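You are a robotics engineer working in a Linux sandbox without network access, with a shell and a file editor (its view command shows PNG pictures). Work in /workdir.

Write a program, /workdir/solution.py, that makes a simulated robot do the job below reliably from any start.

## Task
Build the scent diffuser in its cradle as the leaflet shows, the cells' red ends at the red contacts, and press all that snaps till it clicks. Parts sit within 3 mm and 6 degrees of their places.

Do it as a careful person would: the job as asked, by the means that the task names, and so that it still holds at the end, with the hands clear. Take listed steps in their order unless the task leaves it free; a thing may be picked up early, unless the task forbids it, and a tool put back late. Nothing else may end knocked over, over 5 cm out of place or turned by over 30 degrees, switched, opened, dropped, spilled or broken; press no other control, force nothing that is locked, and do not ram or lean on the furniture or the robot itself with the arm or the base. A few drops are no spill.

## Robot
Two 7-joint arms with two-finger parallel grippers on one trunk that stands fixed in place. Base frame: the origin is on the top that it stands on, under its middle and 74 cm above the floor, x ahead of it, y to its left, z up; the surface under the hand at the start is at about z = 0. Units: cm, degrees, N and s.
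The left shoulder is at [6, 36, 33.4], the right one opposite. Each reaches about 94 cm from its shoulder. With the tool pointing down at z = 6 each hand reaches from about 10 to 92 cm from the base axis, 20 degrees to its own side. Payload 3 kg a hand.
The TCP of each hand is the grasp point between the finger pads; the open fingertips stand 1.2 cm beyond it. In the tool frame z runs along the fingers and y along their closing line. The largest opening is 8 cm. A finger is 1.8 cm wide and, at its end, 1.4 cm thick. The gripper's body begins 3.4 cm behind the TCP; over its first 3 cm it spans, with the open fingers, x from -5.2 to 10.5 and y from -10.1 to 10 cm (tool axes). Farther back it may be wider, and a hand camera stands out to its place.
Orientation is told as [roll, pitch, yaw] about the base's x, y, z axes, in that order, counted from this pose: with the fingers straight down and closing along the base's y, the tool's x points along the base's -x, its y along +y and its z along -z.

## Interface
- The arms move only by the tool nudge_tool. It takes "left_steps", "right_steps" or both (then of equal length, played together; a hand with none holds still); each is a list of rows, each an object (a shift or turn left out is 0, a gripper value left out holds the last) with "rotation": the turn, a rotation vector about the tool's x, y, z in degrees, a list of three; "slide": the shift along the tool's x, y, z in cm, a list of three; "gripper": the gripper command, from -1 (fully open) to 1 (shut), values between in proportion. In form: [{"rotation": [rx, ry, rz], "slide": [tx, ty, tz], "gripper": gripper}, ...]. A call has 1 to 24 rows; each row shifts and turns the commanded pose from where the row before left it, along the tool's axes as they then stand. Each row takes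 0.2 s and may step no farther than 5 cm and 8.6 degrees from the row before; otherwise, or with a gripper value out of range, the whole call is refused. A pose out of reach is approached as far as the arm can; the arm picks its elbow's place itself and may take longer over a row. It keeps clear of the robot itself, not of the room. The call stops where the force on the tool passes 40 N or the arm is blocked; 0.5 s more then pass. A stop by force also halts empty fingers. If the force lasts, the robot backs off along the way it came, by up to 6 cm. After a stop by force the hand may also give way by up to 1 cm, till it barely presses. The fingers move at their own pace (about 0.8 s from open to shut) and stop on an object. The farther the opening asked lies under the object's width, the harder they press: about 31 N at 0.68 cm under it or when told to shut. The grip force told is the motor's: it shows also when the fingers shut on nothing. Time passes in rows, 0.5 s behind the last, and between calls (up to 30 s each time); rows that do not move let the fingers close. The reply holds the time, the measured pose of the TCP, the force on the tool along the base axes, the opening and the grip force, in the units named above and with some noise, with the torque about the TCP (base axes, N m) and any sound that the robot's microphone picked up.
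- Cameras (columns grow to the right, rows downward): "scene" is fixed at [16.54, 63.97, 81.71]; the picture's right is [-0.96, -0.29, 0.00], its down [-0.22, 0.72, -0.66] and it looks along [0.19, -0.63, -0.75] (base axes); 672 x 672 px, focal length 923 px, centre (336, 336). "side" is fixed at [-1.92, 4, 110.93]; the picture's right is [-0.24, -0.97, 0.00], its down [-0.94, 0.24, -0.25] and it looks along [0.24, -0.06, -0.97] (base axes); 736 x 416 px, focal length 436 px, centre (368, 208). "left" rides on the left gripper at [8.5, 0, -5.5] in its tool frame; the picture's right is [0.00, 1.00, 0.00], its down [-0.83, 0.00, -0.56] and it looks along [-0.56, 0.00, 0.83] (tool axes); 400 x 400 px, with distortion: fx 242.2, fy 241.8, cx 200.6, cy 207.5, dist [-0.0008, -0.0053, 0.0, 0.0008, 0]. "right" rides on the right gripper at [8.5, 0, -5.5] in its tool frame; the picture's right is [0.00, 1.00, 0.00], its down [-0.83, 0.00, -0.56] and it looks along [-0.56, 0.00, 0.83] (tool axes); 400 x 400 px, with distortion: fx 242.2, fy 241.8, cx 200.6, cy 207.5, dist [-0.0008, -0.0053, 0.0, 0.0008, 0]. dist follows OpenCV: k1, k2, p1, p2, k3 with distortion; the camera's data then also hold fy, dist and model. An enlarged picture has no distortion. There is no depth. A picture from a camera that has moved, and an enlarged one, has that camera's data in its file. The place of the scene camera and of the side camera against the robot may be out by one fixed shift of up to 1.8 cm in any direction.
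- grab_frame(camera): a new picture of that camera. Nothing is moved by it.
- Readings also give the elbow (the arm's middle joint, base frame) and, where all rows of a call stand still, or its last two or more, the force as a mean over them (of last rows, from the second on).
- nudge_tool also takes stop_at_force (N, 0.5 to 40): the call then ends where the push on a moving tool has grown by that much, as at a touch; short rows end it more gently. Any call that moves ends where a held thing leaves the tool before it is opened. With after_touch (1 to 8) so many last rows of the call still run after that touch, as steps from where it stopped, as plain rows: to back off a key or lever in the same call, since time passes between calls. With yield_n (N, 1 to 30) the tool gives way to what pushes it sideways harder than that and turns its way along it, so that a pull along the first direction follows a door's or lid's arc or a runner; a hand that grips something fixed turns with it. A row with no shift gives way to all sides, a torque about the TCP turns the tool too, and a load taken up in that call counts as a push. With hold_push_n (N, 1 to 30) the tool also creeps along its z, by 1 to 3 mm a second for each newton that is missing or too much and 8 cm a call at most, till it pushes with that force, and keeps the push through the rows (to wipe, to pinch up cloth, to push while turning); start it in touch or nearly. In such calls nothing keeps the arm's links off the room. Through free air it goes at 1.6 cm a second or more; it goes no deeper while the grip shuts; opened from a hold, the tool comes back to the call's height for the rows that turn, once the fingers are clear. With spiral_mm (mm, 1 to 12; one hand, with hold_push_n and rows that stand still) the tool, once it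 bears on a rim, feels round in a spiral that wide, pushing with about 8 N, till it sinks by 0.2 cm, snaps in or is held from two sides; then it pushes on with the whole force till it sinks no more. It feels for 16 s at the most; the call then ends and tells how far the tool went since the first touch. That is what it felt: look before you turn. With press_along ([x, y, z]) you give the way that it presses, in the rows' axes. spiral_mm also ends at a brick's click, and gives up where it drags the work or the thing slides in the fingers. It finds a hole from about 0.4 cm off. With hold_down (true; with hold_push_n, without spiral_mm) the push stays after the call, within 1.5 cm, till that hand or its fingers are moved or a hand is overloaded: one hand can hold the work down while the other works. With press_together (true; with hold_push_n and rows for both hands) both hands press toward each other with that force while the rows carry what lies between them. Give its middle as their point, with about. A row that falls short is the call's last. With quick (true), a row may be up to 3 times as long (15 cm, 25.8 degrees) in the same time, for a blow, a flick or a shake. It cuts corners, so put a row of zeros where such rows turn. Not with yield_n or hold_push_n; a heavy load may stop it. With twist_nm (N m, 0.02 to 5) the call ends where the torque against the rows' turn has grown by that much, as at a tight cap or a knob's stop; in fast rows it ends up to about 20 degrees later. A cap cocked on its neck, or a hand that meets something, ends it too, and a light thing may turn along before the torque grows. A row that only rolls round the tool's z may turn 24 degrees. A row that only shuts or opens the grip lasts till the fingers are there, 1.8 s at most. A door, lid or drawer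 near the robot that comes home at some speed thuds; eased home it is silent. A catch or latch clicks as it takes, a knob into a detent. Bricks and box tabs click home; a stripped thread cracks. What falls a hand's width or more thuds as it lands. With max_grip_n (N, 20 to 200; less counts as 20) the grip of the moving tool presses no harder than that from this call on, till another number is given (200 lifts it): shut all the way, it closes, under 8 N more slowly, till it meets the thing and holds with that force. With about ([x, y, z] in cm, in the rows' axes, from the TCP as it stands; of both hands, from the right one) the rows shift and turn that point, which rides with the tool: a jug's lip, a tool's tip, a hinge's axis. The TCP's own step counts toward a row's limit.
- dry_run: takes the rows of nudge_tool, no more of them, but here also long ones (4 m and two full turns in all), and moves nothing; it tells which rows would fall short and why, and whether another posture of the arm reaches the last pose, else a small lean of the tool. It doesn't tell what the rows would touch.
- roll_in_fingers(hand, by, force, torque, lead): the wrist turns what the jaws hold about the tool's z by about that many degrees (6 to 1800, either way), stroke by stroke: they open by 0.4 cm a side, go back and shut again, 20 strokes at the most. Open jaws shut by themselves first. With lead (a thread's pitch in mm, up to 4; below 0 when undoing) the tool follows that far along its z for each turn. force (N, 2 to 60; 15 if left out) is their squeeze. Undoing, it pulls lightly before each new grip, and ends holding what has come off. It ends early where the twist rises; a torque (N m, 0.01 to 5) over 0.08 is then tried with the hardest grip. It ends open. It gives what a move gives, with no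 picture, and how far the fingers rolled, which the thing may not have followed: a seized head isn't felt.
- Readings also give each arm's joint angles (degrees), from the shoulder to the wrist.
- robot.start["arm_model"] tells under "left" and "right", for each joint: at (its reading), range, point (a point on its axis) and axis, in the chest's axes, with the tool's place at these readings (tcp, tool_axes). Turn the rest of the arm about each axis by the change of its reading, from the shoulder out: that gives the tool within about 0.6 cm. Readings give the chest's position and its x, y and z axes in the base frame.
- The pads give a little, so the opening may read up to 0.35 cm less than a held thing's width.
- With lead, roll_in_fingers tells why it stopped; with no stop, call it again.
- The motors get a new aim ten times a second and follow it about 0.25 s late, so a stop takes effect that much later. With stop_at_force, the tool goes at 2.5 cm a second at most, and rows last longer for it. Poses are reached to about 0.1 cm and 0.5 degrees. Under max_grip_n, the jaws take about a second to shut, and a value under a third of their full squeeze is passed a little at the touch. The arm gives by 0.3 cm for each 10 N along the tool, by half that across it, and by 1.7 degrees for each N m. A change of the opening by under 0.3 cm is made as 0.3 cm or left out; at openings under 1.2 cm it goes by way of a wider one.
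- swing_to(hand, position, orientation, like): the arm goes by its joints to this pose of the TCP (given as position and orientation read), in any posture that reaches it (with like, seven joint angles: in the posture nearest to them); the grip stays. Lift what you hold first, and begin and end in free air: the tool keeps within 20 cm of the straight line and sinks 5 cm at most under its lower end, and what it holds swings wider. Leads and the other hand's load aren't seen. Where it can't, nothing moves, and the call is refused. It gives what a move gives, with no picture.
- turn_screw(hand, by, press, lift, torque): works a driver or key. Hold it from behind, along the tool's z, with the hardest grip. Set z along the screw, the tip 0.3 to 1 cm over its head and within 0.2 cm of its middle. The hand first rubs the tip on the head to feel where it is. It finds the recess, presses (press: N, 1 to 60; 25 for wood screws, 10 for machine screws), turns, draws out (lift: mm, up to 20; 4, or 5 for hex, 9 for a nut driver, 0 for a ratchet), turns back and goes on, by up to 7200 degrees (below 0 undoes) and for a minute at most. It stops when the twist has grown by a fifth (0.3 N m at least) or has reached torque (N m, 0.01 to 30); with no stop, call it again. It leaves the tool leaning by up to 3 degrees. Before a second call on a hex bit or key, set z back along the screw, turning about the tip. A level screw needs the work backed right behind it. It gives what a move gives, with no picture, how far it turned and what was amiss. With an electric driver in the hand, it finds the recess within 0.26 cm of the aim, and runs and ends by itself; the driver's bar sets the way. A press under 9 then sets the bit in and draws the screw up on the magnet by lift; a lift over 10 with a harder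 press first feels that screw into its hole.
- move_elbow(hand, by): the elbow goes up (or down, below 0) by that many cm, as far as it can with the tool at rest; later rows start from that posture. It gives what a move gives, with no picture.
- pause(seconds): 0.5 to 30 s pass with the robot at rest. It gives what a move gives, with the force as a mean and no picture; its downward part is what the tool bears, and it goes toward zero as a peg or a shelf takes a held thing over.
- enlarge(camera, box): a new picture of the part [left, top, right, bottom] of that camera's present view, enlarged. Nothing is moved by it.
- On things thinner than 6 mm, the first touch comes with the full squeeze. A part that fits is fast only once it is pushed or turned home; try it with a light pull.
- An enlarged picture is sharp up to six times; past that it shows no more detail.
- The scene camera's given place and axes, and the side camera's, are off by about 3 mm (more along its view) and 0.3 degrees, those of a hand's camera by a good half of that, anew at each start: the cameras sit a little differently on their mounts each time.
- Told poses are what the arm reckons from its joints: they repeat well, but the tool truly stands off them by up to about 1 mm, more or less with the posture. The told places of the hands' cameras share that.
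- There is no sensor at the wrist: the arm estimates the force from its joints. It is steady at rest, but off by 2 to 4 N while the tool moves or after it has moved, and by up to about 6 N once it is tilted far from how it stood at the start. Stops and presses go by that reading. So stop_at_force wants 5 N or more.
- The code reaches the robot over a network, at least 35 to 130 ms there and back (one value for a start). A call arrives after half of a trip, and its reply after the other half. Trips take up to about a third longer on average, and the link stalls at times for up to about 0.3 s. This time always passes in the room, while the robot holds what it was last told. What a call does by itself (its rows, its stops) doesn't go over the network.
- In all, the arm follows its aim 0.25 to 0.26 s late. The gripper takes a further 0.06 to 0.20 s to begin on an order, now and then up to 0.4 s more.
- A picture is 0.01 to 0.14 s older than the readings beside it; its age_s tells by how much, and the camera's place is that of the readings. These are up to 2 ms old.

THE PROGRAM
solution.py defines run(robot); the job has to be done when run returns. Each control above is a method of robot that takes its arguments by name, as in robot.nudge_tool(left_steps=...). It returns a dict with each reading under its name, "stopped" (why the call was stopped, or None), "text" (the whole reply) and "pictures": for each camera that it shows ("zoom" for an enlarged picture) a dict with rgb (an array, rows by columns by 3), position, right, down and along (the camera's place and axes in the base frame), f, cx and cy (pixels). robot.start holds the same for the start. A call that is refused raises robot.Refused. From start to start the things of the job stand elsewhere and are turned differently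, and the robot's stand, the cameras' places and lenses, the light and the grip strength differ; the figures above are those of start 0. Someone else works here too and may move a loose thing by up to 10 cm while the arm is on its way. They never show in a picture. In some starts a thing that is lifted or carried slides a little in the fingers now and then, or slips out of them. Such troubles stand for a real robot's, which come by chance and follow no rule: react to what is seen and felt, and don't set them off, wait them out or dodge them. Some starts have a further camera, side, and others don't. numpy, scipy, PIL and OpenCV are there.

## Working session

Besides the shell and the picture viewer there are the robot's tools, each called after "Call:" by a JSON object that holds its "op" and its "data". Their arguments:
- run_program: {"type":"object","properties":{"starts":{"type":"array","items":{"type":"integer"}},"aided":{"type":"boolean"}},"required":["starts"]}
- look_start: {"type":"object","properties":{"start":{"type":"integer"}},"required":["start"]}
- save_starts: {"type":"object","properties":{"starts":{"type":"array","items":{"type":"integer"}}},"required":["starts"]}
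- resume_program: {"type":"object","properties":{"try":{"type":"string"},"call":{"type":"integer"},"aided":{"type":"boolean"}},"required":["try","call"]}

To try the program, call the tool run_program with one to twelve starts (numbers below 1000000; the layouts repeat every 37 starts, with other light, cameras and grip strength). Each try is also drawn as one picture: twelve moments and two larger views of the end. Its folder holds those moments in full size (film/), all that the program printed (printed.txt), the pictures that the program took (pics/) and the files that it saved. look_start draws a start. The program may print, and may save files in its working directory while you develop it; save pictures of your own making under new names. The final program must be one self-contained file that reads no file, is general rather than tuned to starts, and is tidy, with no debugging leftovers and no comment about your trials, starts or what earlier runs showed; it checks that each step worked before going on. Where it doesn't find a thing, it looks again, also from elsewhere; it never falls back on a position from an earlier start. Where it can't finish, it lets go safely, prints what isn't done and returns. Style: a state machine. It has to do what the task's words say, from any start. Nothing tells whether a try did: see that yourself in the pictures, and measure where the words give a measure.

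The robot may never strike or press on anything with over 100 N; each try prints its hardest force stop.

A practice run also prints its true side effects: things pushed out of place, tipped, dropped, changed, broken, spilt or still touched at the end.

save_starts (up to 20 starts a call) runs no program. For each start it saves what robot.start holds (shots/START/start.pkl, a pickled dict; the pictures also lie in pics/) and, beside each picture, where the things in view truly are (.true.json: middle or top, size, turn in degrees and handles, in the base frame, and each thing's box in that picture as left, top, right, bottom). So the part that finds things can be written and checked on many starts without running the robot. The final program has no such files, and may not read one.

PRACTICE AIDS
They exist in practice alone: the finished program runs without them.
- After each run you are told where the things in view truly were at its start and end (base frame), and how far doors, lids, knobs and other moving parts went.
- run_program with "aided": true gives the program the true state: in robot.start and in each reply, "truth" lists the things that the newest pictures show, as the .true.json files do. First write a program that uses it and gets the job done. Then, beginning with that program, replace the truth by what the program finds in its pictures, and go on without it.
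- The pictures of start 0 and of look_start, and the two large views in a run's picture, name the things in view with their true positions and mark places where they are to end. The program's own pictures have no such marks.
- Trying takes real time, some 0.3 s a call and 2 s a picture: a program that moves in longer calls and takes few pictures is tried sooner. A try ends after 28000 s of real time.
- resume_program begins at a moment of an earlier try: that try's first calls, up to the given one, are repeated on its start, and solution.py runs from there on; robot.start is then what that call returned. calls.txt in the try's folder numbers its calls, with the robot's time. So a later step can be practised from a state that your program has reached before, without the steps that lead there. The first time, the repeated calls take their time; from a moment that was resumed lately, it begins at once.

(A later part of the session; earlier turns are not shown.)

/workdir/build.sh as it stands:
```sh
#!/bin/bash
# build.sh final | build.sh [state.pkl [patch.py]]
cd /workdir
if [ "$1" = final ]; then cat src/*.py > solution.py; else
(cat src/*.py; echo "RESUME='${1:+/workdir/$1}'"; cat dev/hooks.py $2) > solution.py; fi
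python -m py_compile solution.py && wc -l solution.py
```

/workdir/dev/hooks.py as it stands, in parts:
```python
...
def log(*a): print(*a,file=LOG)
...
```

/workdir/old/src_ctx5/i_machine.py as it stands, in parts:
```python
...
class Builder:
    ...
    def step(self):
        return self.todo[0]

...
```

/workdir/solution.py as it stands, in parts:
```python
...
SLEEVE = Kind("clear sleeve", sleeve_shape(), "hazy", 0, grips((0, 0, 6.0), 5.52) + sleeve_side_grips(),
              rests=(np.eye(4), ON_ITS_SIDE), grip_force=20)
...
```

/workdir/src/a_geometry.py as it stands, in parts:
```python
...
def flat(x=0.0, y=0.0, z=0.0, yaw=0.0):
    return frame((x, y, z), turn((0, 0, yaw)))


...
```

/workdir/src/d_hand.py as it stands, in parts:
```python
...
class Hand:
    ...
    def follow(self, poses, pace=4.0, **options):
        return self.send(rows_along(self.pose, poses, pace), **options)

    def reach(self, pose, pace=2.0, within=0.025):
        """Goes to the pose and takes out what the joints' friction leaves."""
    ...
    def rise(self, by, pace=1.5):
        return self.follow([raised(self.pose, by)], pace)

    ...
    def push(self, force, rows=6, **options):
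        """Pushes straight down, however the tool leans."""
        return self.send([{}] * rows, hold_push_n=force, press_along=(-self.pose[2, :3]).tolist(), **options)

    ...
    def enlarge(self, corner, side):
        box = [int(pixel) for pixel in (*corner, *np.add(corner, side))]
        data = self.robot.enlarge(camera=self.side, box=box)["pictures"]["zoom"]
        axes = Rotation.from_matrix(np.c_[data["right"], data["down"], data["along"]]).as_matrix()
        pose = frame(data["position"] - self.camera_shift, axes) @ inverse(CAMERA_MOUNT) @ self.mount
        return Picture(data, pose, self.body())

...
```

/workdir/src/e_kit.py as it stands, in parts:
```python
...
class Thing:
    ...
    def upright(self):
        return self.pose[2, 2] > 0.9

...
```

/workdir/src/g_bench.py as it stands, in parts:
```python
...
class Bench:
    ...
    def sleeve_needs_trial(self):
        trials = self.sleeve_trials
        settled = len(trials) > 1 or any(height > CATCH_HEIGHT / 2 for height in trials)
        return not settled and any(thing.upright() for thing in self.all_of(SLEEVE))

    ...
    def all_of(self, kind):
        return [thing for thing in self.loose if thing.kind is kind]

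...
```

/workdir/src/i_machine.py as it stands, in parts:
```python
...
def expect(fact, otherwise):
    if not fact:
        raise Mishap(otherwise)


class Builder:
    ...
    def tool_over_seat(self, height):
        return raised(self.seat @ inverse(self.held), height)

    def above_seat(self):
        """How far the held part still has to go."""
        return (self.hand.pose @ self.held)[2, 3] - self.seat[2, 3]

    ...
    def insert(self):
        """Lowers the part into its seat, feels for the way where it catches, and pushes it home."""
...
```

```bash
cd /workdir && cat src/i_machine.py
```

```text
# ----------------------------------------------------------------------------
# The job as a state machine
# ----------------------------------------------------------------------------

PARKING = (38, 65, 44)   # distance and outward bearing from the shoulder, height
SURVEYS = [              # rounds of views: distance from the shoulder, height, lean and outward bearings
    (38, 48, 16, (-50, -15, 20, 55)),
    (46, 38, 4, (-65, -35, -5, 25, 55)),
]
PATIENCE = 60            # for one step; a plan uses up 1 of it and a mishap 4
GOOD_FIT = 0.33          # the share of a shape's edges that has to show
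LONG_PARTS = (CHASSIS, COVER)


class Mishap(Exception):
    """Something did not go as expected."""


class NoWay(Mishap):
    """The arm can't get to this tool pose; nothing has changed on the table."""

    def __init__(self, pose):
        super().__init__("no way to the place")
        self.pose = pose


def expect(fact, otherwise):
    if not fact:
        raise Mishap(otherwise)


class Builder:
    """Each state is a method that does its part, checks it and returns the next state."""

    def __init__(self, robot):
        self.hands = [Hand(robot, side) for side in ("left", "right")]
        self.failures = (Mishap, robot.Refused)
        self.hand = None          # the hand at work
        self.bench = Bench()
        self.todo = list(LEAFLET)
        self.silent = []          # parts that sit in their seats, but were not heard to click
        self.step = LEAFLET[0]    # the next of the leaflet, or the trial of the sleeve
        self.patience = PATIENCE
        self.presses = 0
        self.pickup = None
        self.held = None          # the pose of the part in the tool frame
        self.destination = None
        self.seat = None          # where the last look showed the seat

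    def planner(self):
        return Planner(self.bench, self.hands, self.step)

    # Moving about

    @staticmethod
    def parking(hand):
        distance, bearing, height = PARKING
        return hand.pose_at(distance, bearing * hand.outward, height)

    def put_to_work(self, hand):
        if self.hand not in (None, hand):
            self.park()
        self.hand = hand

    def park(self):
        """Takes the hand at work out of the way, with its arm in an easy posture."""
        hand, place = self.hand, self.parking(self.hand)
        try:
            self.travel([place])
        except NoWay:
            hand.rise(place[2, 3] - 10 - hand.pose[2, 3], 3.0)
            hand.swing_high(place)
        hand.unwind(place)

    def boxes(self):
        boxes = hand_boxes(self.hand.opening)
        if self.held is None:
            return boxes
        load = carry(self.held, self.step.kind.shape.skin)
        return np.array([*boxes, (load.min(0), load.max(0))])

    def clear_above(self, pose, margin):
        """The lowest pose, from this one up, that has the margin round the hand; else the one with most room."""
        near, poses = self.bench.surroundings([pose[:3, 3]]), [raised(pose, height) for height in range(12)]
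        return max(poses, key=lambda pose: min(near.gap(self.boxes(), pose), margin))

    def travel(self, goals, then=()):
        """Goes to the first of the goals that has a clear way, and from which the arm could go on through then."""
        hand, floor = self.hand, 8.5 if self.held is None else CARRYING_HEIGHT
        hand.lift_elbow()
        for goal in goals:
            for legs in itertools.islice(ways(self.bench, hand, goal, self.boxes(), floor), 0, 30, 5):
                if hand.can_follow([hand.pose, *sum(legs, []), *then]):
                    for leg in legs:
                        expect(hand.follow(leg, 4.0 if self.held is None else 3.0), "the hand was stopped on its way")
                    if (apart(hand.pose, goal) < (1.0, 4.0)).all():
                        return
                    break
        raise NoWay([*goals, *then][-1])

    def travel_empty(self, goal, then=()):
        """Where the way is barred from here, it may be open from the parking place."""
        try:
            self.travel([goal], then)
        except NoWay:
            if apart(self.hand.pose, self.parking(self.hand))[0] < 3:
                raise
            self.park()
            self.travel([goal], then)

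    def let_go(self, opening):
        self.hand.open_to(opening)
        self.held = None
        self.hand.rise(4.0)
        self.hand.open_to(WIDE_OPEN)

    def tool_over_seat(self, height):
        return raised(self.seat @ inverse(self.held), height)

    def above_seat(self):
        """How far the held part still has to go."""
        return (self.hand.pose @ self.held)[2, 3] - self.seat[2, 3]

    # Looking

    def held_shape(self):
        return filter_shape(self.hand.opening) if self.step.kind is FILTER else self.step.kind.shape

    def blockers(self, tool):
        """What hides things from the camera of the hand at work, at this tool pose."""
        return [(hand_shape(self.hand.opening), tool)] + ([] if self.held is None else [(self.held_shape(), tool @ self.held)])

    def holding(self):
        return self.held is not None and self.hand.opening > (self.step.kind.squeeze or self.pickup.grip.width) - 0.6

    def look_at_held(self):
        """Finds the part in the fingers, also where it has slid; tells whether it shows."""
        expect(self.holding(), "the part is gone from the fingers")
        hand, shape, pose = self.hand, self.held_shape(), self.hand.pose @ self.held
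        pictures = hand.photograph(carry(pose, shape.skin), 1.0)
        spin = 1.5 if self.step.kind.period else 0.01
        firm = spread((0.1, 0.06, 0.04), (0.5, 0.7, spin), hand.pose[:3, :3])
        loose = spread((0.4, 0.06, 0.4), (0.7, 8, spin), hand.pose[:3, :3])
        fit = best_fit((fit_shape(shape, raised(pose, -sag), cov, pictures, [hand.body()])
                        for sag, cov in [(0, firm), (0, loose), (0.8, loose), (1.6, loose)]), lead=0.05)
        if fit.support > GOOD_FIT:
            self.held = inverse(hand.pose) @ fit.pose
        return fit.support > GOOD_FIT

    def holds_well(self):
        return self.look_at_held() and (apart(self.held @ self.pickup.grip.pose, np.eye(4)) < (0.6, 10)).all()

    def look_at(self, thing):
        """Finds a loose thing exactly."""
        hand, blockers = self.hand, self.blockers(self.hand.pose)
        props = props_under(thing, self.bench.fixtures)
        pictures = hand.photograph(np.vstack([other.points() for other in [thing, *props]]), 1.2)
        fitter = fit_propped if props else fit_resting
        fit = best_fit((fitter(thing.kind, thing.pose, doubt, pictures, blockers) for doubt in (0.25, 0.7)), lead=0.05)
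        for prop in props:
            prop.pose = fit_resting(prop.kind, prop.pose, 0.2, pictures, [*blockers, (thing.kind.shape, fit.pose)]).pose
        expect(fit.support > GOOD_FIT, f"the {thing.kind.name} is not where it was")
        thing.pose = min(fit.pose @ thing.kind.twins, key=lambda pose: apart(pose, thing.pose)[1])

    def look_at_work(self, doubt):
        """Finds the work round the seat, and from it the seat."""
        hand, bench, assembly = self.hand, self.bench, self.bench.assembly()
        size = np.abs(self.step.kind.shape.skin).max() + 3.5
        points = assembly.skin[np.linalg.norm(assembly.skin - self.step.seat, axis=1) < size]
        pictures = hand.photograph(carry(bench.work, points), 0.2 + 2 * doubt, 3 if size > 10 else 2)
        cov = spread((doubt, doubt, 0.06), (0.12, 0.12, 3 * doubt))
        fit = fit_shape(assembly, bench.work, cov, pictures, self.blockers(hand.pose))
        expect(fit.support > GOOD_FIT, "the work doesn't show")
        bench.work = flat(*fit.pose[:2, 3], CRADLE_FLOOR, heading(fit.pose[:3, 0]))
        self.seat = frame(carry(fit.pose, self.step.seat), bench.work[:3, :3]) @ self.destination.pose

    def looks_beside(self, over):
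        """A long part hides its seat: poses to the side of it, those first that show the work well and lie near."""
        def cost(tool):
            view = Picture(self.hand.lens, tool @ self.hand.mount, None)
            points = visible_edges(self.bench.assembly(), self.bench.work, view.eye, self.blockers(tool))[0]
            shown = view.shows(view.project(points)[0], 10).sum()
            return 100 / (1 + shown) + apart(tool, over)[0] / 15 + self.hand.strain(tool)

        return sorted((self.clear_above(over @ flat(0, side * by, -1), 1.0) for side in SIDES for by in (7.5, 10, 13)), key=cost)

    # The states: finding and fetching a part

    def prepare(self):
        for hand in self.hands:
            calibrated = hand.calibrate()
            hand.rise(38 - hand.pose[2, 3], 4.0)
            place = hand.round_shoulder(hand.pose)
            place[[0, 2]] = PARKING[0], PARKING[2]
            hand.follow([hand.pose_at(*place)])
            if not calibrated:
                hand.calibrate()
        self.hands[1].swing_high(self.parking(self.hands[1]))
        return self.survey

    def survey(self):
        """Looks over the whole table, again from elsewhere where a part doesn't show."""
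        bench, pictures = self.bench, []
        if self.hand:
            self.park()
        self.hand = None
        kinds = [step.kind for step in self.todo] + ([CRADLE, RACK] if bench.work is None else [])
        known = [] if bench.work is None else bench.placed() + bench.fixtures
        for distance, height, lean, bearings in SURVEYS:
            for hand in self.hands:
                for bearing in bearings:
                    hand.swing_high(hand.pose_at(distance, bearing * hand.outward, height, 0, 0, lean, 0))
                    pictures += hand.quarters()
                hand.swing_high(self.parking(hand))
            finder = Finder(pictures, Grid(flat(-10, -105), (95, 195), 0.25))
            found = finder.find(kinds, known)
            if len(found) == len(kinds):
                break
        bench.note(found, Room(finder, known + found, self.hands))
        expect(bench.work is not None, "the cradle doesn't show")
        return self.plan

    def plan(self):
        if not self.todo:
            return self.finish
        bench, kind = self.bench, self.todo[0].kind
        self.patience -= 1
        expect(self.patience >= 0, "this step has taken too many tries")
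        self.step = TRIAL if kind is SLEEVE and bench.sleeve_needs_trial() else self.todo[0]
        if self.seat is not None and len(bench.all_of(kind)) < sum(step.kind is kind for step in self.todo):
            return self.look_for
        expect(bench.all_of(self.step.kind), f"the {self.step.kind.name} doesn't show")
        self.pickup = self.planner().best_pickup(self.hand)
        expect(self.pickup, "no way to take the part")
        self.seat = None
        return self.approach

    def approach(self):
        """Hovers over the part and finds it exactly."""
        self.put_to_work(self.pickup.hand)
        thing, planned = self.pickup.thing, self.pickup.tool()
        hover = raised(planned, thing.points()[:, 2].max() + FINGERTIP + 3 - planned[2, 3])
        self.travel_empty(self.clear_above(hover, 0.8), [planned])
        self.look_at(thing)
        return self.grasp if (apart(planned, self.pickup.tool()) < (0.7, 8.0)).all() else self.plan

    def grasp(self):
        hand, pickup, kind = self.hand, self.pickup, self.step.kind
        thing, tool = pickup.thing, pickup.tool()
        above = raised(tool, thing.points()[:, 2].max() + 2.0 - lowest_corners(hand_boxes(0), tool).min())
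        hand.open_to(pickup.opening())
        expect(hand.reach(above, within=0.05), "the hand didn't get over the part")
        expect(hand.follow([tool], 0.4, stop_at_force=8) and hand.reach(tool, 1.0), "something is under the fingers")
        hand.open_to(kind.squeeze, max_grip_n=kind.grip_force)
        hand.rest()
        self.held = inverse(hand.pose) @ tool @ inverse(pickup.grip.pose)
        self.bench.loose.remove(thing)
        if not (self.holding() and hand.opening < pickup.grip.width + 0.4):
            self.let_go(max(hand.opening, pickup.grip.width) + FINGER_PLAY)
            raise Mishap("the fingers didn't get the part")
        hand.clicked = False
        hand.rise(2.0, 1.0)
        return self.carry

    def spare_place(self):
        staging = self.planner().staging(self.hand, self.pickup.grip, self.hand.pose[:3, 3])
        return cheapest([staging], Destination(0, self.pickup.origin()))

    def carry(self):
        """Takes the part over its seat; where this grip won't do for that, to a place on the table."""
        hand, step = self.hand, self.step
        self.destination = Destination()
        if self.holds_well():
            self.destination = self.planner().destination(hand, self.pickup.grip, hand.pose[:3, 3])
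        if not np.isfinite(self.destination.cost):
            self.destination = self.spare_place()
        if not self.destination.seat:
            return self.set_down
        self.seat = self.bench.seat(step) @ self.destination.pose
        over = self.tool_over_seat(step.depth + 2.0)
        self.travel(self.looks_beside(over) if step.kind in LONG_PARTS else [over], [over, self.tool_over_seat(step.let_go)])
        return self.try_on if step is TRIAL else self.align

    def set_down(self):
        """Stands the part on the table, to take it anew."""
        hand, place = self.hand, self.destination.pose
        self.travel([raised(place @ inverse(self.held), 2.5)], [place @ inverse(self.held)])
        seen = self.look_at_held()
        if seen:
            expect(hand.reach(raised(place @ inverse(self.held), 0.5), within=0.05), "the hand didn't get to the place")
        hand.follow([raised(place @ inverse(self.held), -0.15)], 0.15, stop_at_force=6)
        self.bench.loose.append(Thing(self.step.kind, place))
        self.let_go(self.pickup.grip.width + 2)
        self.seat = None
        return self.plan if seen else self.survey

    # The states: putting it in

    def resting_height(self, aside):
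        """How high over its seat the held cap stays under a light push, this far to the side of it."""
        hand = self.hand
        over, down = (self.tool_over_seat(height) @ flat(y=aside) for height in (self.step.depth + 0.3, -0.3))
        expect(hand.reach(over), "the hand didn't get over the sleeve")
        hand.follow([down], 0.05, stop_at_force=5)
        hand.push(4)
        height = self.above_seat()
        hand.rise(self.step.depth + 0.3 - height, 0.5)
        return height

    def try_on(self):
        """Feels whether the cap meets a catch in the sleeve's upper end; the rim serves as the gauge."""
        bench, sleeve = self.bench, self.bench.all_of(SLEEVE)[0]
        expect(self.holds_well(), "the part has slid in the fingers")
        self.look_at(sleeve)
        self.seat = frame(carry(sleeve.pose, TRIAL.seat), self.seat[:3, :3])
        rim = self.resting_height(0.6)
        height = self.resting_height(0) - rim + TRIAL.depth
        expect(abs(height) < 0.3, "the cap doesn't go into the sleeve")
        bench.note_trial(height)
        self.hand.rise(2.0)
        self.destination = Destination(0, self.pickup.origin())
        return self.set_down

    def align(self):
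        hand, step = self.hand, self.step
        expect(self.holds_well(), "the part has slid in the fingers")
        self.look_at_work(0.25 if step.kind is CHASSIS else 0.12)
        if step.kind in LONG_PARTS:
            expect(hand.follow([self.tool_over_seat(self.above_seat())], 2.0), "the hand was stopped over the work")
        expect(hand.reach(self.tool_over_seat(step.depth + 0.4)), "the hand didn't get over the seat")
        expect(self.holds_well(), "the part has slid in the fingers")
        if step.kind not in LONG_PARTS:
            self.look_at_work(0.05)
        expect(hand.reach(self.tool_over_seat(step.depth + 0.25)), "the hand didn't get over the seat")
        return self.insert

    def insert(self):
        """Lowers the part into its seat, feels for the way where it catches, and pushes it home."""
        hand, step = self.hand, self.step
        if step.kind is FILTER or step.let_go:
            hand.follow([self.tool_over_seat(step.let_go)], 0.15, stop_at_force=8)
        else:
            hand.follow([self.tool_over_seat(-0.15)], 0.15, stop_at_force=8)
            expect(hand.clicked or self.holding(), "the part is gone from the fingers")
            if not hand.clicked and self.above_seat() > 0.3:
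                hand.push(8)
            if not hand.clicked and self.above_seat() > 0.3:
                hand.push(12, spiral_mm=2)
            expect(hand.clicked or self.above_seat() < 0.3, "the part doesn't go in")
            for force in (8, 15, 21) if step.snaps else (10,):
                if not hand.clicked:
                    hand.push(force)
        self.let_go(self.pickup.grip.width + FINGER_PLAY)
        return self.press if step.snaps and not hand.clicked else self.check

    def press(self):
        """Presses the part with the fingertips, harder and harder, till it clicks."""
        hand, step = self.hand, self.step
        top = step.kind.height if step.kind is not COVER else COVER_TOP
        tip = np.array([0.78 * np.clip(-10 * hand.pose[2, 0], -1, 1), 0, FINGERTIP])
        touch = frame(self.seat[:3, 3] + (top + step.let_go / 2) * UP, hand.pose[:3, :3]) @ frame(-tip)
        self.presses += 1
        hand.open_to(step.straddle)
        expect(hand.reach(raised(touch, 2.0)), "the hand didn't get over the part")
        hand.follow([touch], 0.3, stop_at_force=8)
        for force in (10, 18, 24, 30) if step.snaps else (10,):
            if not hand.clicked:
                hand.push(force)
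        self.let_go(step.straddle)
        return self.check

    def look_for(self):
        """A part that was lost over the work and is nowhere on the table may have fallen into its seat."""
        self.put_to_work(self.pickup.hand)
        self.travel_empty(raised(self.seat @ self.pickup.grip.pose, self.step.depth + 4))
        return self.check

    def check(self):
        """Looks whether the part sits in its seat, and has it pressed again where it isn't home."""
        hand, step, bench = self.hand, self.step, self.bench
        pictures = hand.photograph(carry(self.seat, step.kind.shape.skin), 0.6)
        spin = 1.5 if step.kind.period else 0.01
        fit = best_fit((fit_shape(step.kind.shape, raised(self.seat, proud), spread((0.08, 0.08, 0.2), (tilt, tilt, spin)),
                                  pictures, [hand.body(), (bench.assembly(), bench.work)])
                        for proud, tilt in [(0, 1.5), (0.5, 5)]), lead=0.08)
        expect(fit.support > GOOD_FIT, "the part is not on its seat")
        seated = fit.pose[2, 3] - self.seat[2, 3] < 0.35 and angle_between(fit.pose[:3, 2], UP) < 6
        if not hand.clicked and (step.snaps or not seated) and self.presses < 2:
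            return self.press
        expect(hand.clicked or seated, "the part doesn't sit right")
        if step.snaps and not hand.clicked:
            self.silent.append(step.kind.name)
        bench.built.append(Thing(step.kind, flat(*step.seat) @ self.destination.pose))
        self.todo.pop(0)
        self.patience, self.presses, self.seat = PATIENCE, 0, None
        for hand in self.hands:
            hand.out_of_reach.clear()
        return self.plan

    # The states: mishaps and the end

    def after(self, mishap):
        """The state that deals with the mishap."""
        self.patience -= 1 if isinstance(mishap, NoWay) else 4
        if self.patience < 0:
            return self.give_up
        if isinstance(mishap, NoWay):
            self.hand.out_of_reach.append(mishap.pose)
            return self.plan if self.held is None else self.carry
        return self.survey if self.hand is None else self.recover

    def recover(self):
        hand = self.hand
        hand.rest()
        if self.holding():
            hand.follow([self.clear_above(hand.pose, 1.5)], 1.0)
            return self.carry
        self.let_go(max(hand.opening, self.pickup.grip.width) + FINGER_PLAY)
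        return self.survey

    def give_up(self):
        """Puts down what the hand holds: on a free place, else straight below."""
        with suppress(*self.failures):
            if self.holding():
                self.destination = self.spare_place()
                self.set_down()
        with suppress(*self.failures):
            if self.held is not None:
                self.hand.follow([raised(self.hand.pose, -(self.hand.pose @ self.held)[2, 3])], 0.3, stop_at_force=6)
                self.let_go(self.pickup.grip.width + FINGER_PLAY)
        return self.finish

    def finish(self):
        with suppress(*self.failures):
            if self.hand:
                self.park()
        if self.silent:
            print("Pressed hard, but not heard to click: " + ", ".join(self.silent))
        print("Not done: " + ", ".join(step.kind.name for step in self.todo) if self.todo else "The diffuser is built.")


def run(robot):
    builder = Builder(robot)
    state = builder.prepare
    while state:
        try:
            state = state()
        except builder.failures as mishap:
            print(f"{builder.step.kind.name}, {state.__name__}: {mishap}")
            state = builder.after(mishap)
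```

```bash
cd /workdir && cat dev/p_t2.py dev/dig.py dev/sub.py dev/t_plan.py dev/t_none.py; ls runs | tail -30; df -h /workdir | tail -1
```

```text
def patch(b):
    S,V=b.todo[-2:]
    S.snaps=V.snaps=False; S.let_go=.3; V.let_go=.45
    def views(tag):
        h=b.hand; top=b.seat[:3,3]*[1,1,0]+[0,0,13.0]; y0=tool_yaw(h.pose); out=[]
        for dy,lean,up,back in[(0,0,7,0),(0,-30,6.5,0),(0,-55,7,-2),(50,-55,7,-2),(-50,-55,7,-2),(0,0,7,0)]:
            P=frame(top+[0,0,up],tool_axes(y0+dy,lean))@flat(x=back)
            if not h.can_follow([P]): log('skip',dy,lean); continue
            h.reach(P); pts=carry(b.seat*1,VENT_CAP.shape.skin); pts[:,2]+=12.43-b.seat[2,3]
            out.append([pack(p) for p in h.photograph(np.vstack([pts,pts-[0,0,1]]),.3)])
        pickle.dump((b.bench.work,b.seat,out),open(f'views_{tag}.pkl','wb'))
    def finish():
        h=b.hand; views('vent'); seat=b.seat; G['state']='press'
        h.open_to(0); T=frame(seat[:3,3]+[0,0,2+1.2+.3],tool_axes(tool_yaw(h.pose))); h.reach(raised(T,1)); h.follow([T],.3,stop_at_force=6)
        for f in (3,4,5,6,7,8,10,12,14,16,18,20,22,25,28): h.push(f)
        h.rise(5); h.open_to(8); views('pressed')
    b.finish=finish
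import sys,re,glob
def dig(d,width=190):
    L=open(d+'/log.txt').read().split('\n'); step=''; out=[]; last=None; n=0
    for i,l in enumerate(L):
        if l.startswith('=='): step=' '.join(l.split()[2:-6])
        keep=l.lstrip().startswith(('!!','~','END','cpu'))
        if l.lstrip().startswith('!!'):
            l=re.sub(r'\(array\((\[.*?\])\), (\S+), (\[.*\])\)',lambda m:re.sub(r'\s+','',m[1])+' w'+m[2],l)
            prev=L[i-1].strip()
            if prev.startswith('dry'): l+=' | '+re.sub(r'.*\(row \d+: the arm would ','',prev)[:60]
            elif re.match(r'\d\d\d_',prev): l+=' | '+prev[:26]+' '+' '.join(prev.split()[1:3])
        if 'TRUE' in l and 'clicked' not in l and step.split()[-1] not in('chassis','fan','board','pad','bundle') and 'check' in L[i-1]: keep=True; l+=' NOCLICK'
        if 'TRUE clear' in l and 'check' in L[i-1]: keep=True
        if keep:
            key=re.sub(r'[-\d.]+','',l)[:40]
            if key==last: n+=1
            else: n=0
            last=key
            if n<2: out.append((step.split()[0]+step.split()[-1][:4]+' '+re.sub(r'\s+',' ',l.strip()))[:width])
            elif n==2: out.append('   ...')
    print('#####',d); print('\n'.join(out))
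for a in sys.argv[1:]:
    for d in sorted(glob.glob(f'/workdir/runs/{a}*')): dig(d)
def sub(f,*pairs):
    f='/workdir/'+f; s=open(f).read()
    for a,b in zip(pairs[::2],pairs[1::2]):
        assert s.count(a)==1,(f,a,s.count(a)); s=s.replace(a,b)
    open(f,'w').write(s)
def between(f,a,b):
    s=open('/workdir/'+f).read(); i=s.index(a); return s[i:s.index(b,i)]
from t_room import *
def sim(s,make=bench_of):
    b=make(s); at=None; out=[]; t0=time.time(); worst=0
    for main in LEAFLET:
        txt=''; odd=False
        for k in range(9):
            step=TRIAL if main.kind is SLEEVE and b.sleeve_needs_trial() else main
            p=Planner(b,HANDS,step).best_pickup(at)
            if p is None: txt+='NONE'; odd=True; b.loose.remove(b.all_of(main.kind)[0]); d=Destination(0,np.eye(4),True); break
            at=p.hand; b.loose.remove(p.thing); d=Planner(b,HANDS,step).destination(p.hand,p.grip,p.thing.pose[:3,3]); lean=angle_between(p.tool()[:3,2],-UP)
            txt+=('T' if step is TRIAL else '')+f'{p.hand.side[0]}{p.cost:.0f}'+(f'/{lean:.0f}d' if lean>3 else '')+(f'n{p.nudge.aside},{p.nudge.skew}' if p.nudge.cost() else '')+(f'>{d.cost:.0f}' if d.seat else f'~,')
            odd|=p.cost>4 or p.nudge.cost()>0 or d.seat and d.cost>4
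            if d.seat and step is TRIAL: b.loose.append(p.thing); b.note_trial(.11*len(b.sleeve_trials)); txt+=','; continue
            if d.seat: break
            b.loose.append(Thing(step.kind,d.pose))
        else: txt+='LOOP'; odd=True; d=Destination(0,np.eye(4),True); b.loose.remove(b.all_of(main.kind)[0])
        b.built.append(Thing(main.kind,flat(*main.seat)@d.pose))
        if odd or (main.kind is SLEEVE and k>5): out.append(main.kind.name.split()[-1][:4]+':'+txt)
    return f'{s} ({b.work[0,3]:.0f},{b.work[1,3]:.0f}) {time.time()-t0:.0f}s '+' '.join(out)
if __name__=='__main__':
    from multiprocessing import Pool
    cv2.setNumThreads(1)
    with Pool(2) as P: print('\n'.join(P.map(sim,[int(a) for a in sys.argv[1:]] or STARTS,1)))
from t_room import *
def upto(s,i):
    b=bench_of(s)
    for step in LEAFLET[:i]:
        c=b.all_of(step.kind); p=Planner(b,HANDS,step).best_pickup(None); b.loose.remove(p.thing if p else c[0]); b.built.append(Thing(step.kind,flat(*step.seat)))
    return b
def why(s,i):
    b=upto(s,i); step=LEAFLET[i]; P=Planner(b,HANDS,step); t=b.all_of(step.kind)[0]
    print(s,step.kind.name,t.pose[:3,3].round(1),turn_of(t.pose[:3,:3]).round(),'seatings',[(float(a),*c) for a,*c in sorted((round(P.seating(h,g).cost,1),h.side[0],round(angle_between(g.pose[:3,2],-UP))) for h in HANDS for g in step.kind.grips if g.final)[:3]])
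    near=b.surroundings([t.pose[:3,3]],but=t); R=[]
    for g in step.kind.grips:
        for tw,nu in itertools.product(step.kind.twins[::1 if step.kind.period else 2],NUDGES):
            if nu.opening(g.width)>8: continue
            T=nu.applied(t.pose@tw@g.pose); B=hand_boxes(nu.opening(g.width)); st=min(max(h.strain(T),h.strain(raised(T,5))) for h in HANDS)
            if st<1.02 and near.gap(B,T)>-1.5: R.append((round(min(near.gap(B,T)-.1,10*(1-st)),2),'things',round(gap_between(B,T,near.things),2),'room',round(gap_between(B,T,near.room),2),'palm',round(lowest_corners(B,T)[PALM].min(),1),'strain',round(float(st),2),round(tool_yaw(T)),round(angle_between(T[:3,2],-UP)),g.pose[0,3].round(1),g.width,nu.aside,nu.skew,'box',int(np.argmin([near.gap(b[None],T) for b in B]))))
    for r in sorted(R)[::-1][:4]: print('   ',*r)
    im=plot(b,7); c=np.array([(125-t.pose[1,3])*7,(105-t.pose[0,3])*7]); cv2.circle(im,tuple(c.astype(int)),3,(255,0,255),-1); return cv2.getRectSubPix(im,(330,330),tuple(map(float,c)))
if __name__=='__main__':
    mont([why(*a) for a in eval(sys.argv[1])],3,400)
017_start0
018_start0
019_start0
020_start0
021_start0
022_start0
023_start40
023_start45
023_start47
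023_start49
023_start52
023_start57
023_start58
023_start60
023_start65
023_start66
024_start40
025_start49
025_start52
026_start39
026_start41
026_start42
026_start43
026_start44
026_start46
026_start49
026_start52
027_start52
028_start39
028_start42
/dev/vda        252G  4.8G   77G   6% /
```

```bash
cd /workdir && cat > dev/p_trial.py <<'E'
def patch(b):
    orig=b.plan
    def plan():
        if b.todo[0].kind is not SLEEVE:
            s=[s for s in b.todo if s.kind is SLEEVE][0]; b.todo.remove(s); b.todo.insert(0,s)
        S=b.bench.all_of(SLEEVE)
        if S and S[0].upright() and not b.bench.sleeve_needs_trial(): log('DONE',b.bench.sleeve_trials); return None
        return orig()
    b.plan=plan
    def resting_height(aside):
        hand=b.hand; out=[]
        for rep in range(2):
            over, down = (b.tool_over_seat(height) @ flat(y=aside) for height in (b.step.depth + 0.3, -0.3))
            expect(hand.reach(over), "the hand didn't get over the sleeve")
            hand.follow([down], 0.05, stop_at_force=5); h0=b.above_seat()
            hand.push(4); height=b.above_seat(); F=hand.reply[hand.side+'_wrist_force']
            hand.enlarge((150,150),100); T=G.get('truth',{})
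            log('    REST',aside,f'touch {h0:.3f} push {height:.3f} F{F}',[(n[:4],np.round(T[n][0]['centre'],2).tolist(),T[n][0]['tilt']) for n in('vent cap','clear sleeve') if n in T])
            hand.rise(b.step.depth + 0.3 - height, 0.5); out.append(height)
        return out[0]
    b.resting_height=resting_height
E
./build.sh "" dev/p_trial.py
```

```text
2077 solution.py
```

Call:
{"op": "run_program", "data": {"starts": [48,50,51,53,54,55,56,59], "aided": true}}

```text
start 48: the program ran to its end; ended at 181 s after 177 calls; force stops 0; side effects: none; picture: runs/029_start48/film.png
truly, at the start (base frame, cm): diffuser chassis middle [25.3, 27.8, 1.6], turned -162.0 degrees; small fan middle [17.8, -4.3, 0.5], turned -31.0 degrees; circuit board middle [46.7, 25.8, 1.4], turned -91.0 degrees; filter pad middle [38.6, 5.4, 0.5], turned 161.0 degrees; scented tube bundle middle [41.0, -29.0, 3.4], turned 106.0 degrees; fan retainer middle [35.2, 10.5, 0.5], turned 45.0 degrees; fan retainer middle [37.3, 20.8, 0.5], turned -125.0 degrees; battery cell middle [40.4, -6.1, 0.7], turned -35.0 degrees; battery cell middle [45.9, -0.6, 0.7], turned -32.0 degrees; diffuser cover middle [12.8, -21.2, 1.7], turned -25.0 degrees; battery hatch middle [51.9, 18.5, 0.8], turned -56.0 degrees; speed knob middle [37.2, 14.8, 0.8], turned 128.0 degrees; green key cap middle [39.6, -1.2, 0.6], turned 166.0 degrees; red key cap middle [23.6, -4.7, 0.6], turned -47.0 degrees; turret cup middle [29.5, -31.7, 1.7], turned 165.0 degrees; clear sleeve middle [47.5, -18.2, 2.8], turned -2.0 degrees
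truly, at the end (base frame, cm): diffuser chassis middle [25.3, 27.8, 1.6], turned -162.0 degrees; small fan middle [17.8, -4.3, 0.5], turned -31.0 degrees; circuit board middle [46.7, 25.8, 1.4], turned -91.0 degrees; filter pad middle [38.6, 5.4, 0.5], turned 161.0 degrees; scented tube bundle middle [41.0, -29.0, 3.4], turned 106.0 degrees; fan retainer middle [35.2, 10.5, 0.5], turned 45.0 degrees; battery cell middle [40.4, -6.1, 0.7], turned -35.0 degrees; battery cell middle [45.9, -0.6, 0.7], turned -32.0 degrees; diffuser cover middle [12.8, -21.2, 1.7], turned -25.0 degrees; battery hatch middle [51.9, 18.5, 0.8], turned -56.0 degrees; speed knob middle [37.2, 14.8, 0.8], turned 128.0 degrees; green key cap middle [39.6, -1.2, 0.6], turned 166.0 degrees; red key cap middle [23.6, -4.7, 0.6], turned -47.0 degrees; turret cup middle [29.5, -31.7, 1.7], turned 165.0 degrees; clear sleeve middle [48.9, -16.0, 3.4], turned -161.0 degrees; vent cap middle [51.4, -28.9, 1.0], turned -46.0 degrees

start 50: the program ran to its end; ended at 218 s after 200 calls; force stops 0; side effects: none; picture: runs/029_start50/film.png
truly, at the start (base frame, cm): diffuser chassis middle [13.3, 14.6, 1.6], turned -155.0 degrees; small fan middle [43.4, 7.8, 0.5], turned 60.0 degrees; circuit board middle [31.3, 35.9, 1.4], turned -66.0 degrees; filter pad middle [44.2, -7.2, 0.5], turned 99.0 degrees; scented tube bundle middle [31.8, -33.3, 3.4], turned 95.0 degrees; fan retainer middle [42.6, 2.2, 0.5], turned 43.0 degrees; fan retainer middle [55.2, 32.4, 0.5], turned 152.0 degrees; battery cell middle [34.9, 20.7, 0.7], turned 10.0 degrees; battery cell middle [42.6, 18.6, 0.7], turned 87.0 degrees; diffuser cover middle [16.4, -18.3, 1.7], turned -15.0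 degrees; battery hatch middle [36.7, 45.4, 0.8], turned 105.0 degrees; speed knob middle [27.2, 22.9, 0.8], turned 14.0 degrees; green key cap middle [31.9, -17.4, 0.6], turned -69.0 degrees; red key cap middle [37.6, 4.8, 0.6], turned -70.0 degrees; turret cup middle [15.5, -3.5, 1.7], turned -128.0 degrees; clear sleeve middle [60.9, -27.9, 2.8], turned 96.0 degrees
truly, at the end (base frame, cm): diffuser chassis middle [13.3, 14.6, 1.6], turned -155.0 degrees; small fan middle [43.4, 7.8, 0.5], turned 60.0 degrees; circuit board middle [31.3, 35.9, 1.4], turned -66.0 degrees; filter pad middle [44.2, -7.2, 0.5], turned 99.0 degrees; scented tube bundle middle [31.8, -33.3, 3.4], turned 95.0 degrees; fan retainer middle [42.6, 2.2, 0.5], turned 43.0 degrees; fan retainer middle [55.2, 32.4, 0.5], turned 152.0 degrees; battery cell middle [34.9, 20.7, 0.7], turned 10.0 degrees; battery cell middle [42.6, 18.6, 0.7], turned 87.0 degrees; diffuser cover middle [16.4, -18.3, 1.7], turned -15.0 degrees; battery hatch middle [36.7, 45.4, 0.8], turned 105.0 degrees; speed knob middle [27.2, 22.9, 0.8], turned 14.0 degrees; green key cap middle [31.9, -17.4, 0.6], turned -69.0 degrees; red key cap middle [37.6, 4.8, 0.6], turned -70.0 degrees; turret cup middle [15.5, -3.5, 1.7], turned -128.0 degrees; clear sleeve middle [52.5, -30.4, 3.4], turned 120.0 degrees

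start 51: the program ran to its end; ended at 213 s after 220 calls; force stops 0; side effects: none; picture: runs/029_start51/film.png
truly, at the start (base frame, cm): diffuser chassis middle [18.6, 20.3, 1.6], turned -75.0 degrees; small fan middle [43.6, -20.4, 0.5], turned 101.0 degrees; circuit board middle [50.4, -1.0, 1.4], turned 29.0 degrees; filter pad middle [58.0, -38.4, 0.5], turned -151.0 degrees; scented tube bundle middle [40.0, -38.6, 3.4], turned 90.0 degrees; fan retainer middle [44.8, 1.2, 0.5], turned 61.0 degrees; fan retainer middle [35.9, 29.3, 0.5], turned -88.0 degrees; battery cell middle [39.8, 1.7, 0.7], turned -74.0 degrees; battery cell middle [49.1, 15.8, 0.7], turned -177.0 degrees; diffuser cover middle [32.5, -28.5, 1.7], turned -95.0 degrees; battery hatch middle [36.8, 15.7, 0.8], turned 6.0 degrees; speed knob middle [30.3, 17.5, 0.8], turned 104.0 degrees; green key cap middle [38.9, -32.6, 0.6], turned -141.0 degrees; red key cap middle [22.7, -0.6, 0.6], turned -171.0 degrees; turret cup middle [19.7, -30.7, 1.7], turned -172.0 degrees; clear sleeve middle [51.5, -29.3, 2.8], turned 166.0 degrees
truly, at the end (base frame, cm): diffuser chassis middle [18.6, 20.3, 1.6], turned -75.0 degrees; small fan middle [43.6, -20.4, 0.5], turned 101.0 degrees; circuit board middle [50.4, -1.0, 1.4], turned 29.0 degrees; filter pad middle [58.0, -38.4, 0.5], turned -151.0 degrees; scented tube bundle middle [40.0, -38.6, 3.4], turned 90.0 degrees; fan retainer middle [44.8, 1.2, 0.5], turned 61.0 degrees; battery cell middle [39.8, 1.7, 0.7], turned -74.0 degrees; battery cell middle [49.1, 15.8, 0.7], turned -177.0 degrees; diffuser cover middle [32.5, -28.5, 1.7], turned -95.0 degrees; battery hatch middle [36.8, 15.7, 0.8], turned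 6.0 degrees; speed knob middle [30.3, 17.5, 0.8], turned 104.0 degrees; turret cup middle [19.7, -30.7, 1.7], turned -172.0 degrees; clear sleeve middle [52.4, -54.2, 3.4], turned -136.0 degrees; vent cap middle [28.9, -47.0, 1.0], turned -67.0 degrees

start 53: the program ran to its end; ended at 205 s after 180 calls; force stops 0; side effects: none; picture: runs/029_start53/film.png
truly, at the start (base frame, cm): diffuser chassis middle [9.1, 15.3, 1.6], turned -176.0 degrees; small fan middle [44.4, 26.7, 0.5], turned 160.0 degrees; circuit board middle [29.5, 33.6, 1.4], turned 69.0 degrees; filter pad middle [38.2, 1.8, 0.5], turned -102.0 degrees; scented tube bundle middle [32.5, -29.7, 3.4], turned 113.0 degrees; fan retainer middle [41.9, -11.1, 0.5], turned -23.0 degrees; fan retainer middle [24.5, 15.0, 0.5], turned 5.0 degrees; battery cell middle [29.6, 13.4, 0.7], turned -163.0 degrees; battery cell middle [48.6, 17.9, 0.7], turned -68.0 degrees; diffuser cover middle [50.1, -35.2, 1.7], turned 21.0 degrees; battery hatch middle [46.0, 2.1, 0.8], turned -141.0 degrees; speed knob middle [36.5, -13.2, 0.8], turned 64.0 degrees; green key cap middle [31.2, -7.6, 0.6], turned 121.0 degrees; red key cap middle [36.5, 6.5, 0.6], turned -87.0 degrees; turret cup middle [23.8, -30.1, 1.7], turned -153.0 degrees; clear sleeve middle [34.2, -19.4, 2.8], turned 83.0 degrees
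truly, at the end (base frame, cm):

start 54: the program ran to its end; ended at 170 s after 172 calls; force stops 0; side effects: none; picture: runs/029_start54/film.png
truly, at the start (base frame, cm): diffuser chassis middle [14.8, 20.0, 1.6], turned 175.0 degrees; small fan middle [32.6, 12.8, 0.5], turned 3.0 degrees; circuit board middle [41.3, 9.0, 1.4], turned 179.0 degrees; filter pad middle [44.4, -30.7, 0.5], turned 175.0 degrees; scented tube bundle middle [50.8, -38.8, 3.4], turned 91.0 degrees; fan retainer middle [56.4, 27.5, 0.5], turned 49.0 degrees; fan retainer middle [38.6, 2.2, 0.5], turned -28.0 degrees; battery cell middle [44.8, 16.5, 0.7], turned -6.0 degrees; battery cell middle [54.8, 12.7, 0.7], turned -86.0 degrees; diffuser cover middle [21.4, -26.8, 1.7], turned -50.0 degrees; battery hatch middle [46.4, 26.0, 0.8], turned 125.0 degrees; speed knob middle [38.2, -6.4, 0.8], turned -84.0 degrees; green key cap middle [25.7, 10.4, 0.6], turned -169.0 degrees; red key cap middle [42.0, -6.1, 0.6], turned 55.0 degrees; turret cup middle [36.3, -29.2, 1.7], turned -46.0 degrees; clear sleeve middle [40.9, -16.2, 2.8], turned -27.0 degrees
truly, at the end (base frame, cm): diffuser chassis middle [14.8, 20.0, 1.6], turned 175.0 degrees; small fan middle [32.6, 12.8, 0.5], turned 3.0 degrees; circuit board middle [41.3, 9.0, 1.4], turned 179.0 degrees; filter pad middle [44.4, -30.7, 0.5], turned 175.0 degrees; scented tube bundle middle [50.8, -38.8, 3.4], turned 91.0 degrees; fan retainer middle [56.4, 27.5, 0.5], turned 49.0 degrees; fan retainer middle [38.6, 2.2, 0.5], turned -28.0 degrees; battery cell middle [44.8, 16.5, 0.7], turned -6.0 degrees; battery cell middle [54.8, 12.7, 0.7], turned -86.0 degrees; diffuser cover middle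 [21.4, -26.8, 1.7], turned -50.0 degrees; battery hatch middle [46.4, 26.0, 0.8], turned 125.0 degrees; speed knob middle [38.2, -6.4, 0.8], turned -84.0 degrees; green key cap middle [25.7, 10.4, 0.6], turned -169.0 degrees; red key cap middle [42.0, -6.1, 0.6], turned 55.0 degrees; turret cup middle [36.3, -29.2, 1.7], turned -46.0 degrees; clear sleeve middle [45.5, -15.6, 3.4], turned -83.0 degrees

start 55: the program ran to its end; ended at 222 s after 219 calls; force stops 0; side effects: none; picture: runs/029_start55/film.png
truly, at the start (base frame, cm): diffuser chassis middle [29.0, 27.0, 1.6], turned 40.0 degrees; small fan middle [39.5, 6.0, 0.5], turned -63.0 degrees; circuit board middle [49.8, 34.1, 1.4], turned -171.0 degrees; filter pad middle [12.5, -1.3, 0.5], turned -173.0 degrees; scented tube bundle middle [47.1, -24.1, 3.4], turned 88.0 degrees; fan retainer middle [39.5, 37.6, 0.5], turned -176.0 degrees; fan retainer middle [41.2, 26.6, 0.5], turned -34.0 degrees; battery cell middle [51.3, 10.6, 0.7], turned 3.0 degrees; battery cell middle [52.8, 22.1, 0.7], turned 158.0 degrees; diffuser cover middle [31.1, -22.8, 1.7], turned -96.0 degrees; battery hatch middle [42.7, 46.2, 0.8], turned -51.0 degrees; speed knob middle [14.7, 7.7, 0.8], turned 67.0 degrees; green key cap middle [42.2, 13.8, 0.6], turned 2.0 degrees; red key cap middle [21.4, -25.9, 0.6], turned 68.0 degrees; turret cup middle [8.9, -13.1, 1.7], turned 158.0 degrees; clear sleeve middle [50.4, -6.9, 2.8], turned -27.0 degrees
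truly, at the end (base frame, cm): diffuser chassis middle [29.0, 27.0, 1.6], turned 40.0 degrees; small fan middle [39.5, 6.0, 0.5], turned -63.0 degrees; circuit board middle [49.8, 34.1, 1.4], turned -171.0 degrees; filter pad middle [12.5, -1.3, 0.5], turned -173.0 degrees; scented tube bundle middle [47.1, -24.1, 3.4], turned 88.0 degrees; fan retainer middle [39.5, 37.6, 0.5], turned -176.0 degrees; fan retainer middle [41.2, 26.6, 0.5], turned -34.0 degrees; battery cell middle [51.3, 10.6, 0.7], turned 3.0 degrees; battery cell middle [52.8, 22.1, 0.7], turned 158.0 degrees; diffuser cover middle [31.1, -22.8, 1.7], turned -96.0 degrees; battery hatch middle [42.7, 46.2, 0.8], turned -51.0 degrees; green key cap middle [42.2, 13.8, 0.6], turned 2.0 degrees; red key cap middle [21.4, -25.9, 0.6], turned 68.0 degrees; turret cup middle [8.9, -13.1, 1.7], turned 158.0 degrees; clear sleeve middle [45.6, -5.6, 3.4], turned -49.0 degrees; vent cap middle [40.3, -20.5, 1.0], turned -88.0 degrees

start 56: the program ran to its end; ended at 217 s after 216 calls; force stops 0; side effects: none; picture: runs/029_start56/film.png
truly, at the start (base frame, cm): diffuser chassis middle [26.1, 19.6, 1.6], turned -167.0 degrees; small fan middle [50.4, -22.1, 0.5], turned 97.0 degrees; circuit board middle [45.7, 29.2, 1.4], turned -153.0 degrees; filter pad middle [39.1, -17.4, 0.5], turned -115.0 degrees; scented tube bundle middle [40.7, -42.6, 3.4], turned 95.0 degrees; fan retainer middle [24.4, 11.3, 0.5], turned -98.0 degrees; fan retainer middle [54.3, 28.2, 0.5], turned 50.0 degrees; battery cell middle [39.2, 7.9, 0.7], turned 133.0 degrees; battery cell middle [40.0, -5.8, 0.7], turned -138.0 degrees; diffuser cover middle [23.1, -26.5, 1.7], turned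 -48.0 degrees; battery hatch middle [41.8, 18.0, 0.8], turned -123.0 degrees; speed knob middle [48.7, 18.5, 0.8], turned 13.0 degrees; green key cap middle [47.1, -12.8, 0.6], turned -86.0 degrees; red key cap middle [44.2, 2.9, 0.6], turned 88.0 degrees; turret cup middle [41.9, -29.2, 1.7], turned -157.0 degrees; clear sleeve middle [52.0, -34.6, 2.8], turned -71.0 degrees
truly, at the end (base frame, cm): diffuser chassis middle [26.1, 19.6, 1.6], turned -167.0 degrees; small fan middle [50.4, -22.1, 0.5], turned 97.0 degrees; circuit board middle [45.7, 29.2, 1.4], turned -153.0 degrees; filter pad middle [39.1, -17.4, 0.5], turned -115.0 degrees; scented tube bundle middle [40.7, -42.6, 3.4], turned 95.0 degrees; fan retainer middle [54.3, 28.2, 0.5], turned 50.0 degrees; battery cell middle [39.2, 7.9, 0.7], turned 133.0 degrees; battery cell middle [40.0, -5.8, 0.7], turned -138.0 degrees; diffuser cover middle [23.1, -26.5, 1.7], turned -48.0 degrees; battery hatch middle [41.8, 18.0, 0.8], turned -123.0 degrees; speed knob middle [48.7, 18.5, 0.8], turned 13.0 degrees; green key cap middle [47.1, -12.8, 0.6], turned -86.0 degrees; red key cap middle [44.2, 2.9, 0.6], turned 88.0 degrees; turret cup middle [41.9, -29.2, 1.7], turned -157.0 degrees; clear sleeve middle [59.6, -50.5, 3.4], turned -164.0 degrees; vent cap middle [32.5, -38.4, 1.0], turned 124.0 degrees

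start 59: the program ran to its end; ended at 189 s after 175 calls; force stops 0; side effects: none; picture: runs/029_start59/film.png
truly, at the start (base frame, cm): diffuser chassis middle [9.4, 14.2, 1.6], turned -115.0 degrees; small fan middle [51.1, 5.5, 0.5], turned 91.0 degrees; circuit board middle [46.8, 31.2, 1.4], turned -96.0 degrees; filter pad middle [43.6, -22.1, 0.5], turned 5.0 degrees; scented tube bundle middle [30.1, -33.5, 3.4], turned 63.0 degrees; fan retainer middle [48.5, 25.1, 0.5], turned -161.0 degrees; fan retainer middle [35.9, -8.6, 0.5], turned 56.0 degrees; battery cell middle [33.7, 19.5, 0.7], turned -23.0 degrees; battery cell middle [41.9, 13.8, 0.7], turned -12.0 degrees; diffuser cover middle [15.3, -11.4, 1.7], turned -159.0 degrees; battery hatch middle [36.8, 35.7, 0.8], turned 67.0 degrees; speed knob middle [20.2, 12.5, 0.8], turned -21.0 degrees; green key cap middle [44.8, 6.1, 0.6], turned -160.0 degrees; red key cap middle [24.0, 18.8, 0.6], turned 114.0 degrees; turret cup middle [21.7, 0.5, 1.7], turned -21.0 degrees; clear sleeve middle [43.6, -11.5, 2.8], turned -101.0 degrees
truly, at the end (base frame, cm):
```

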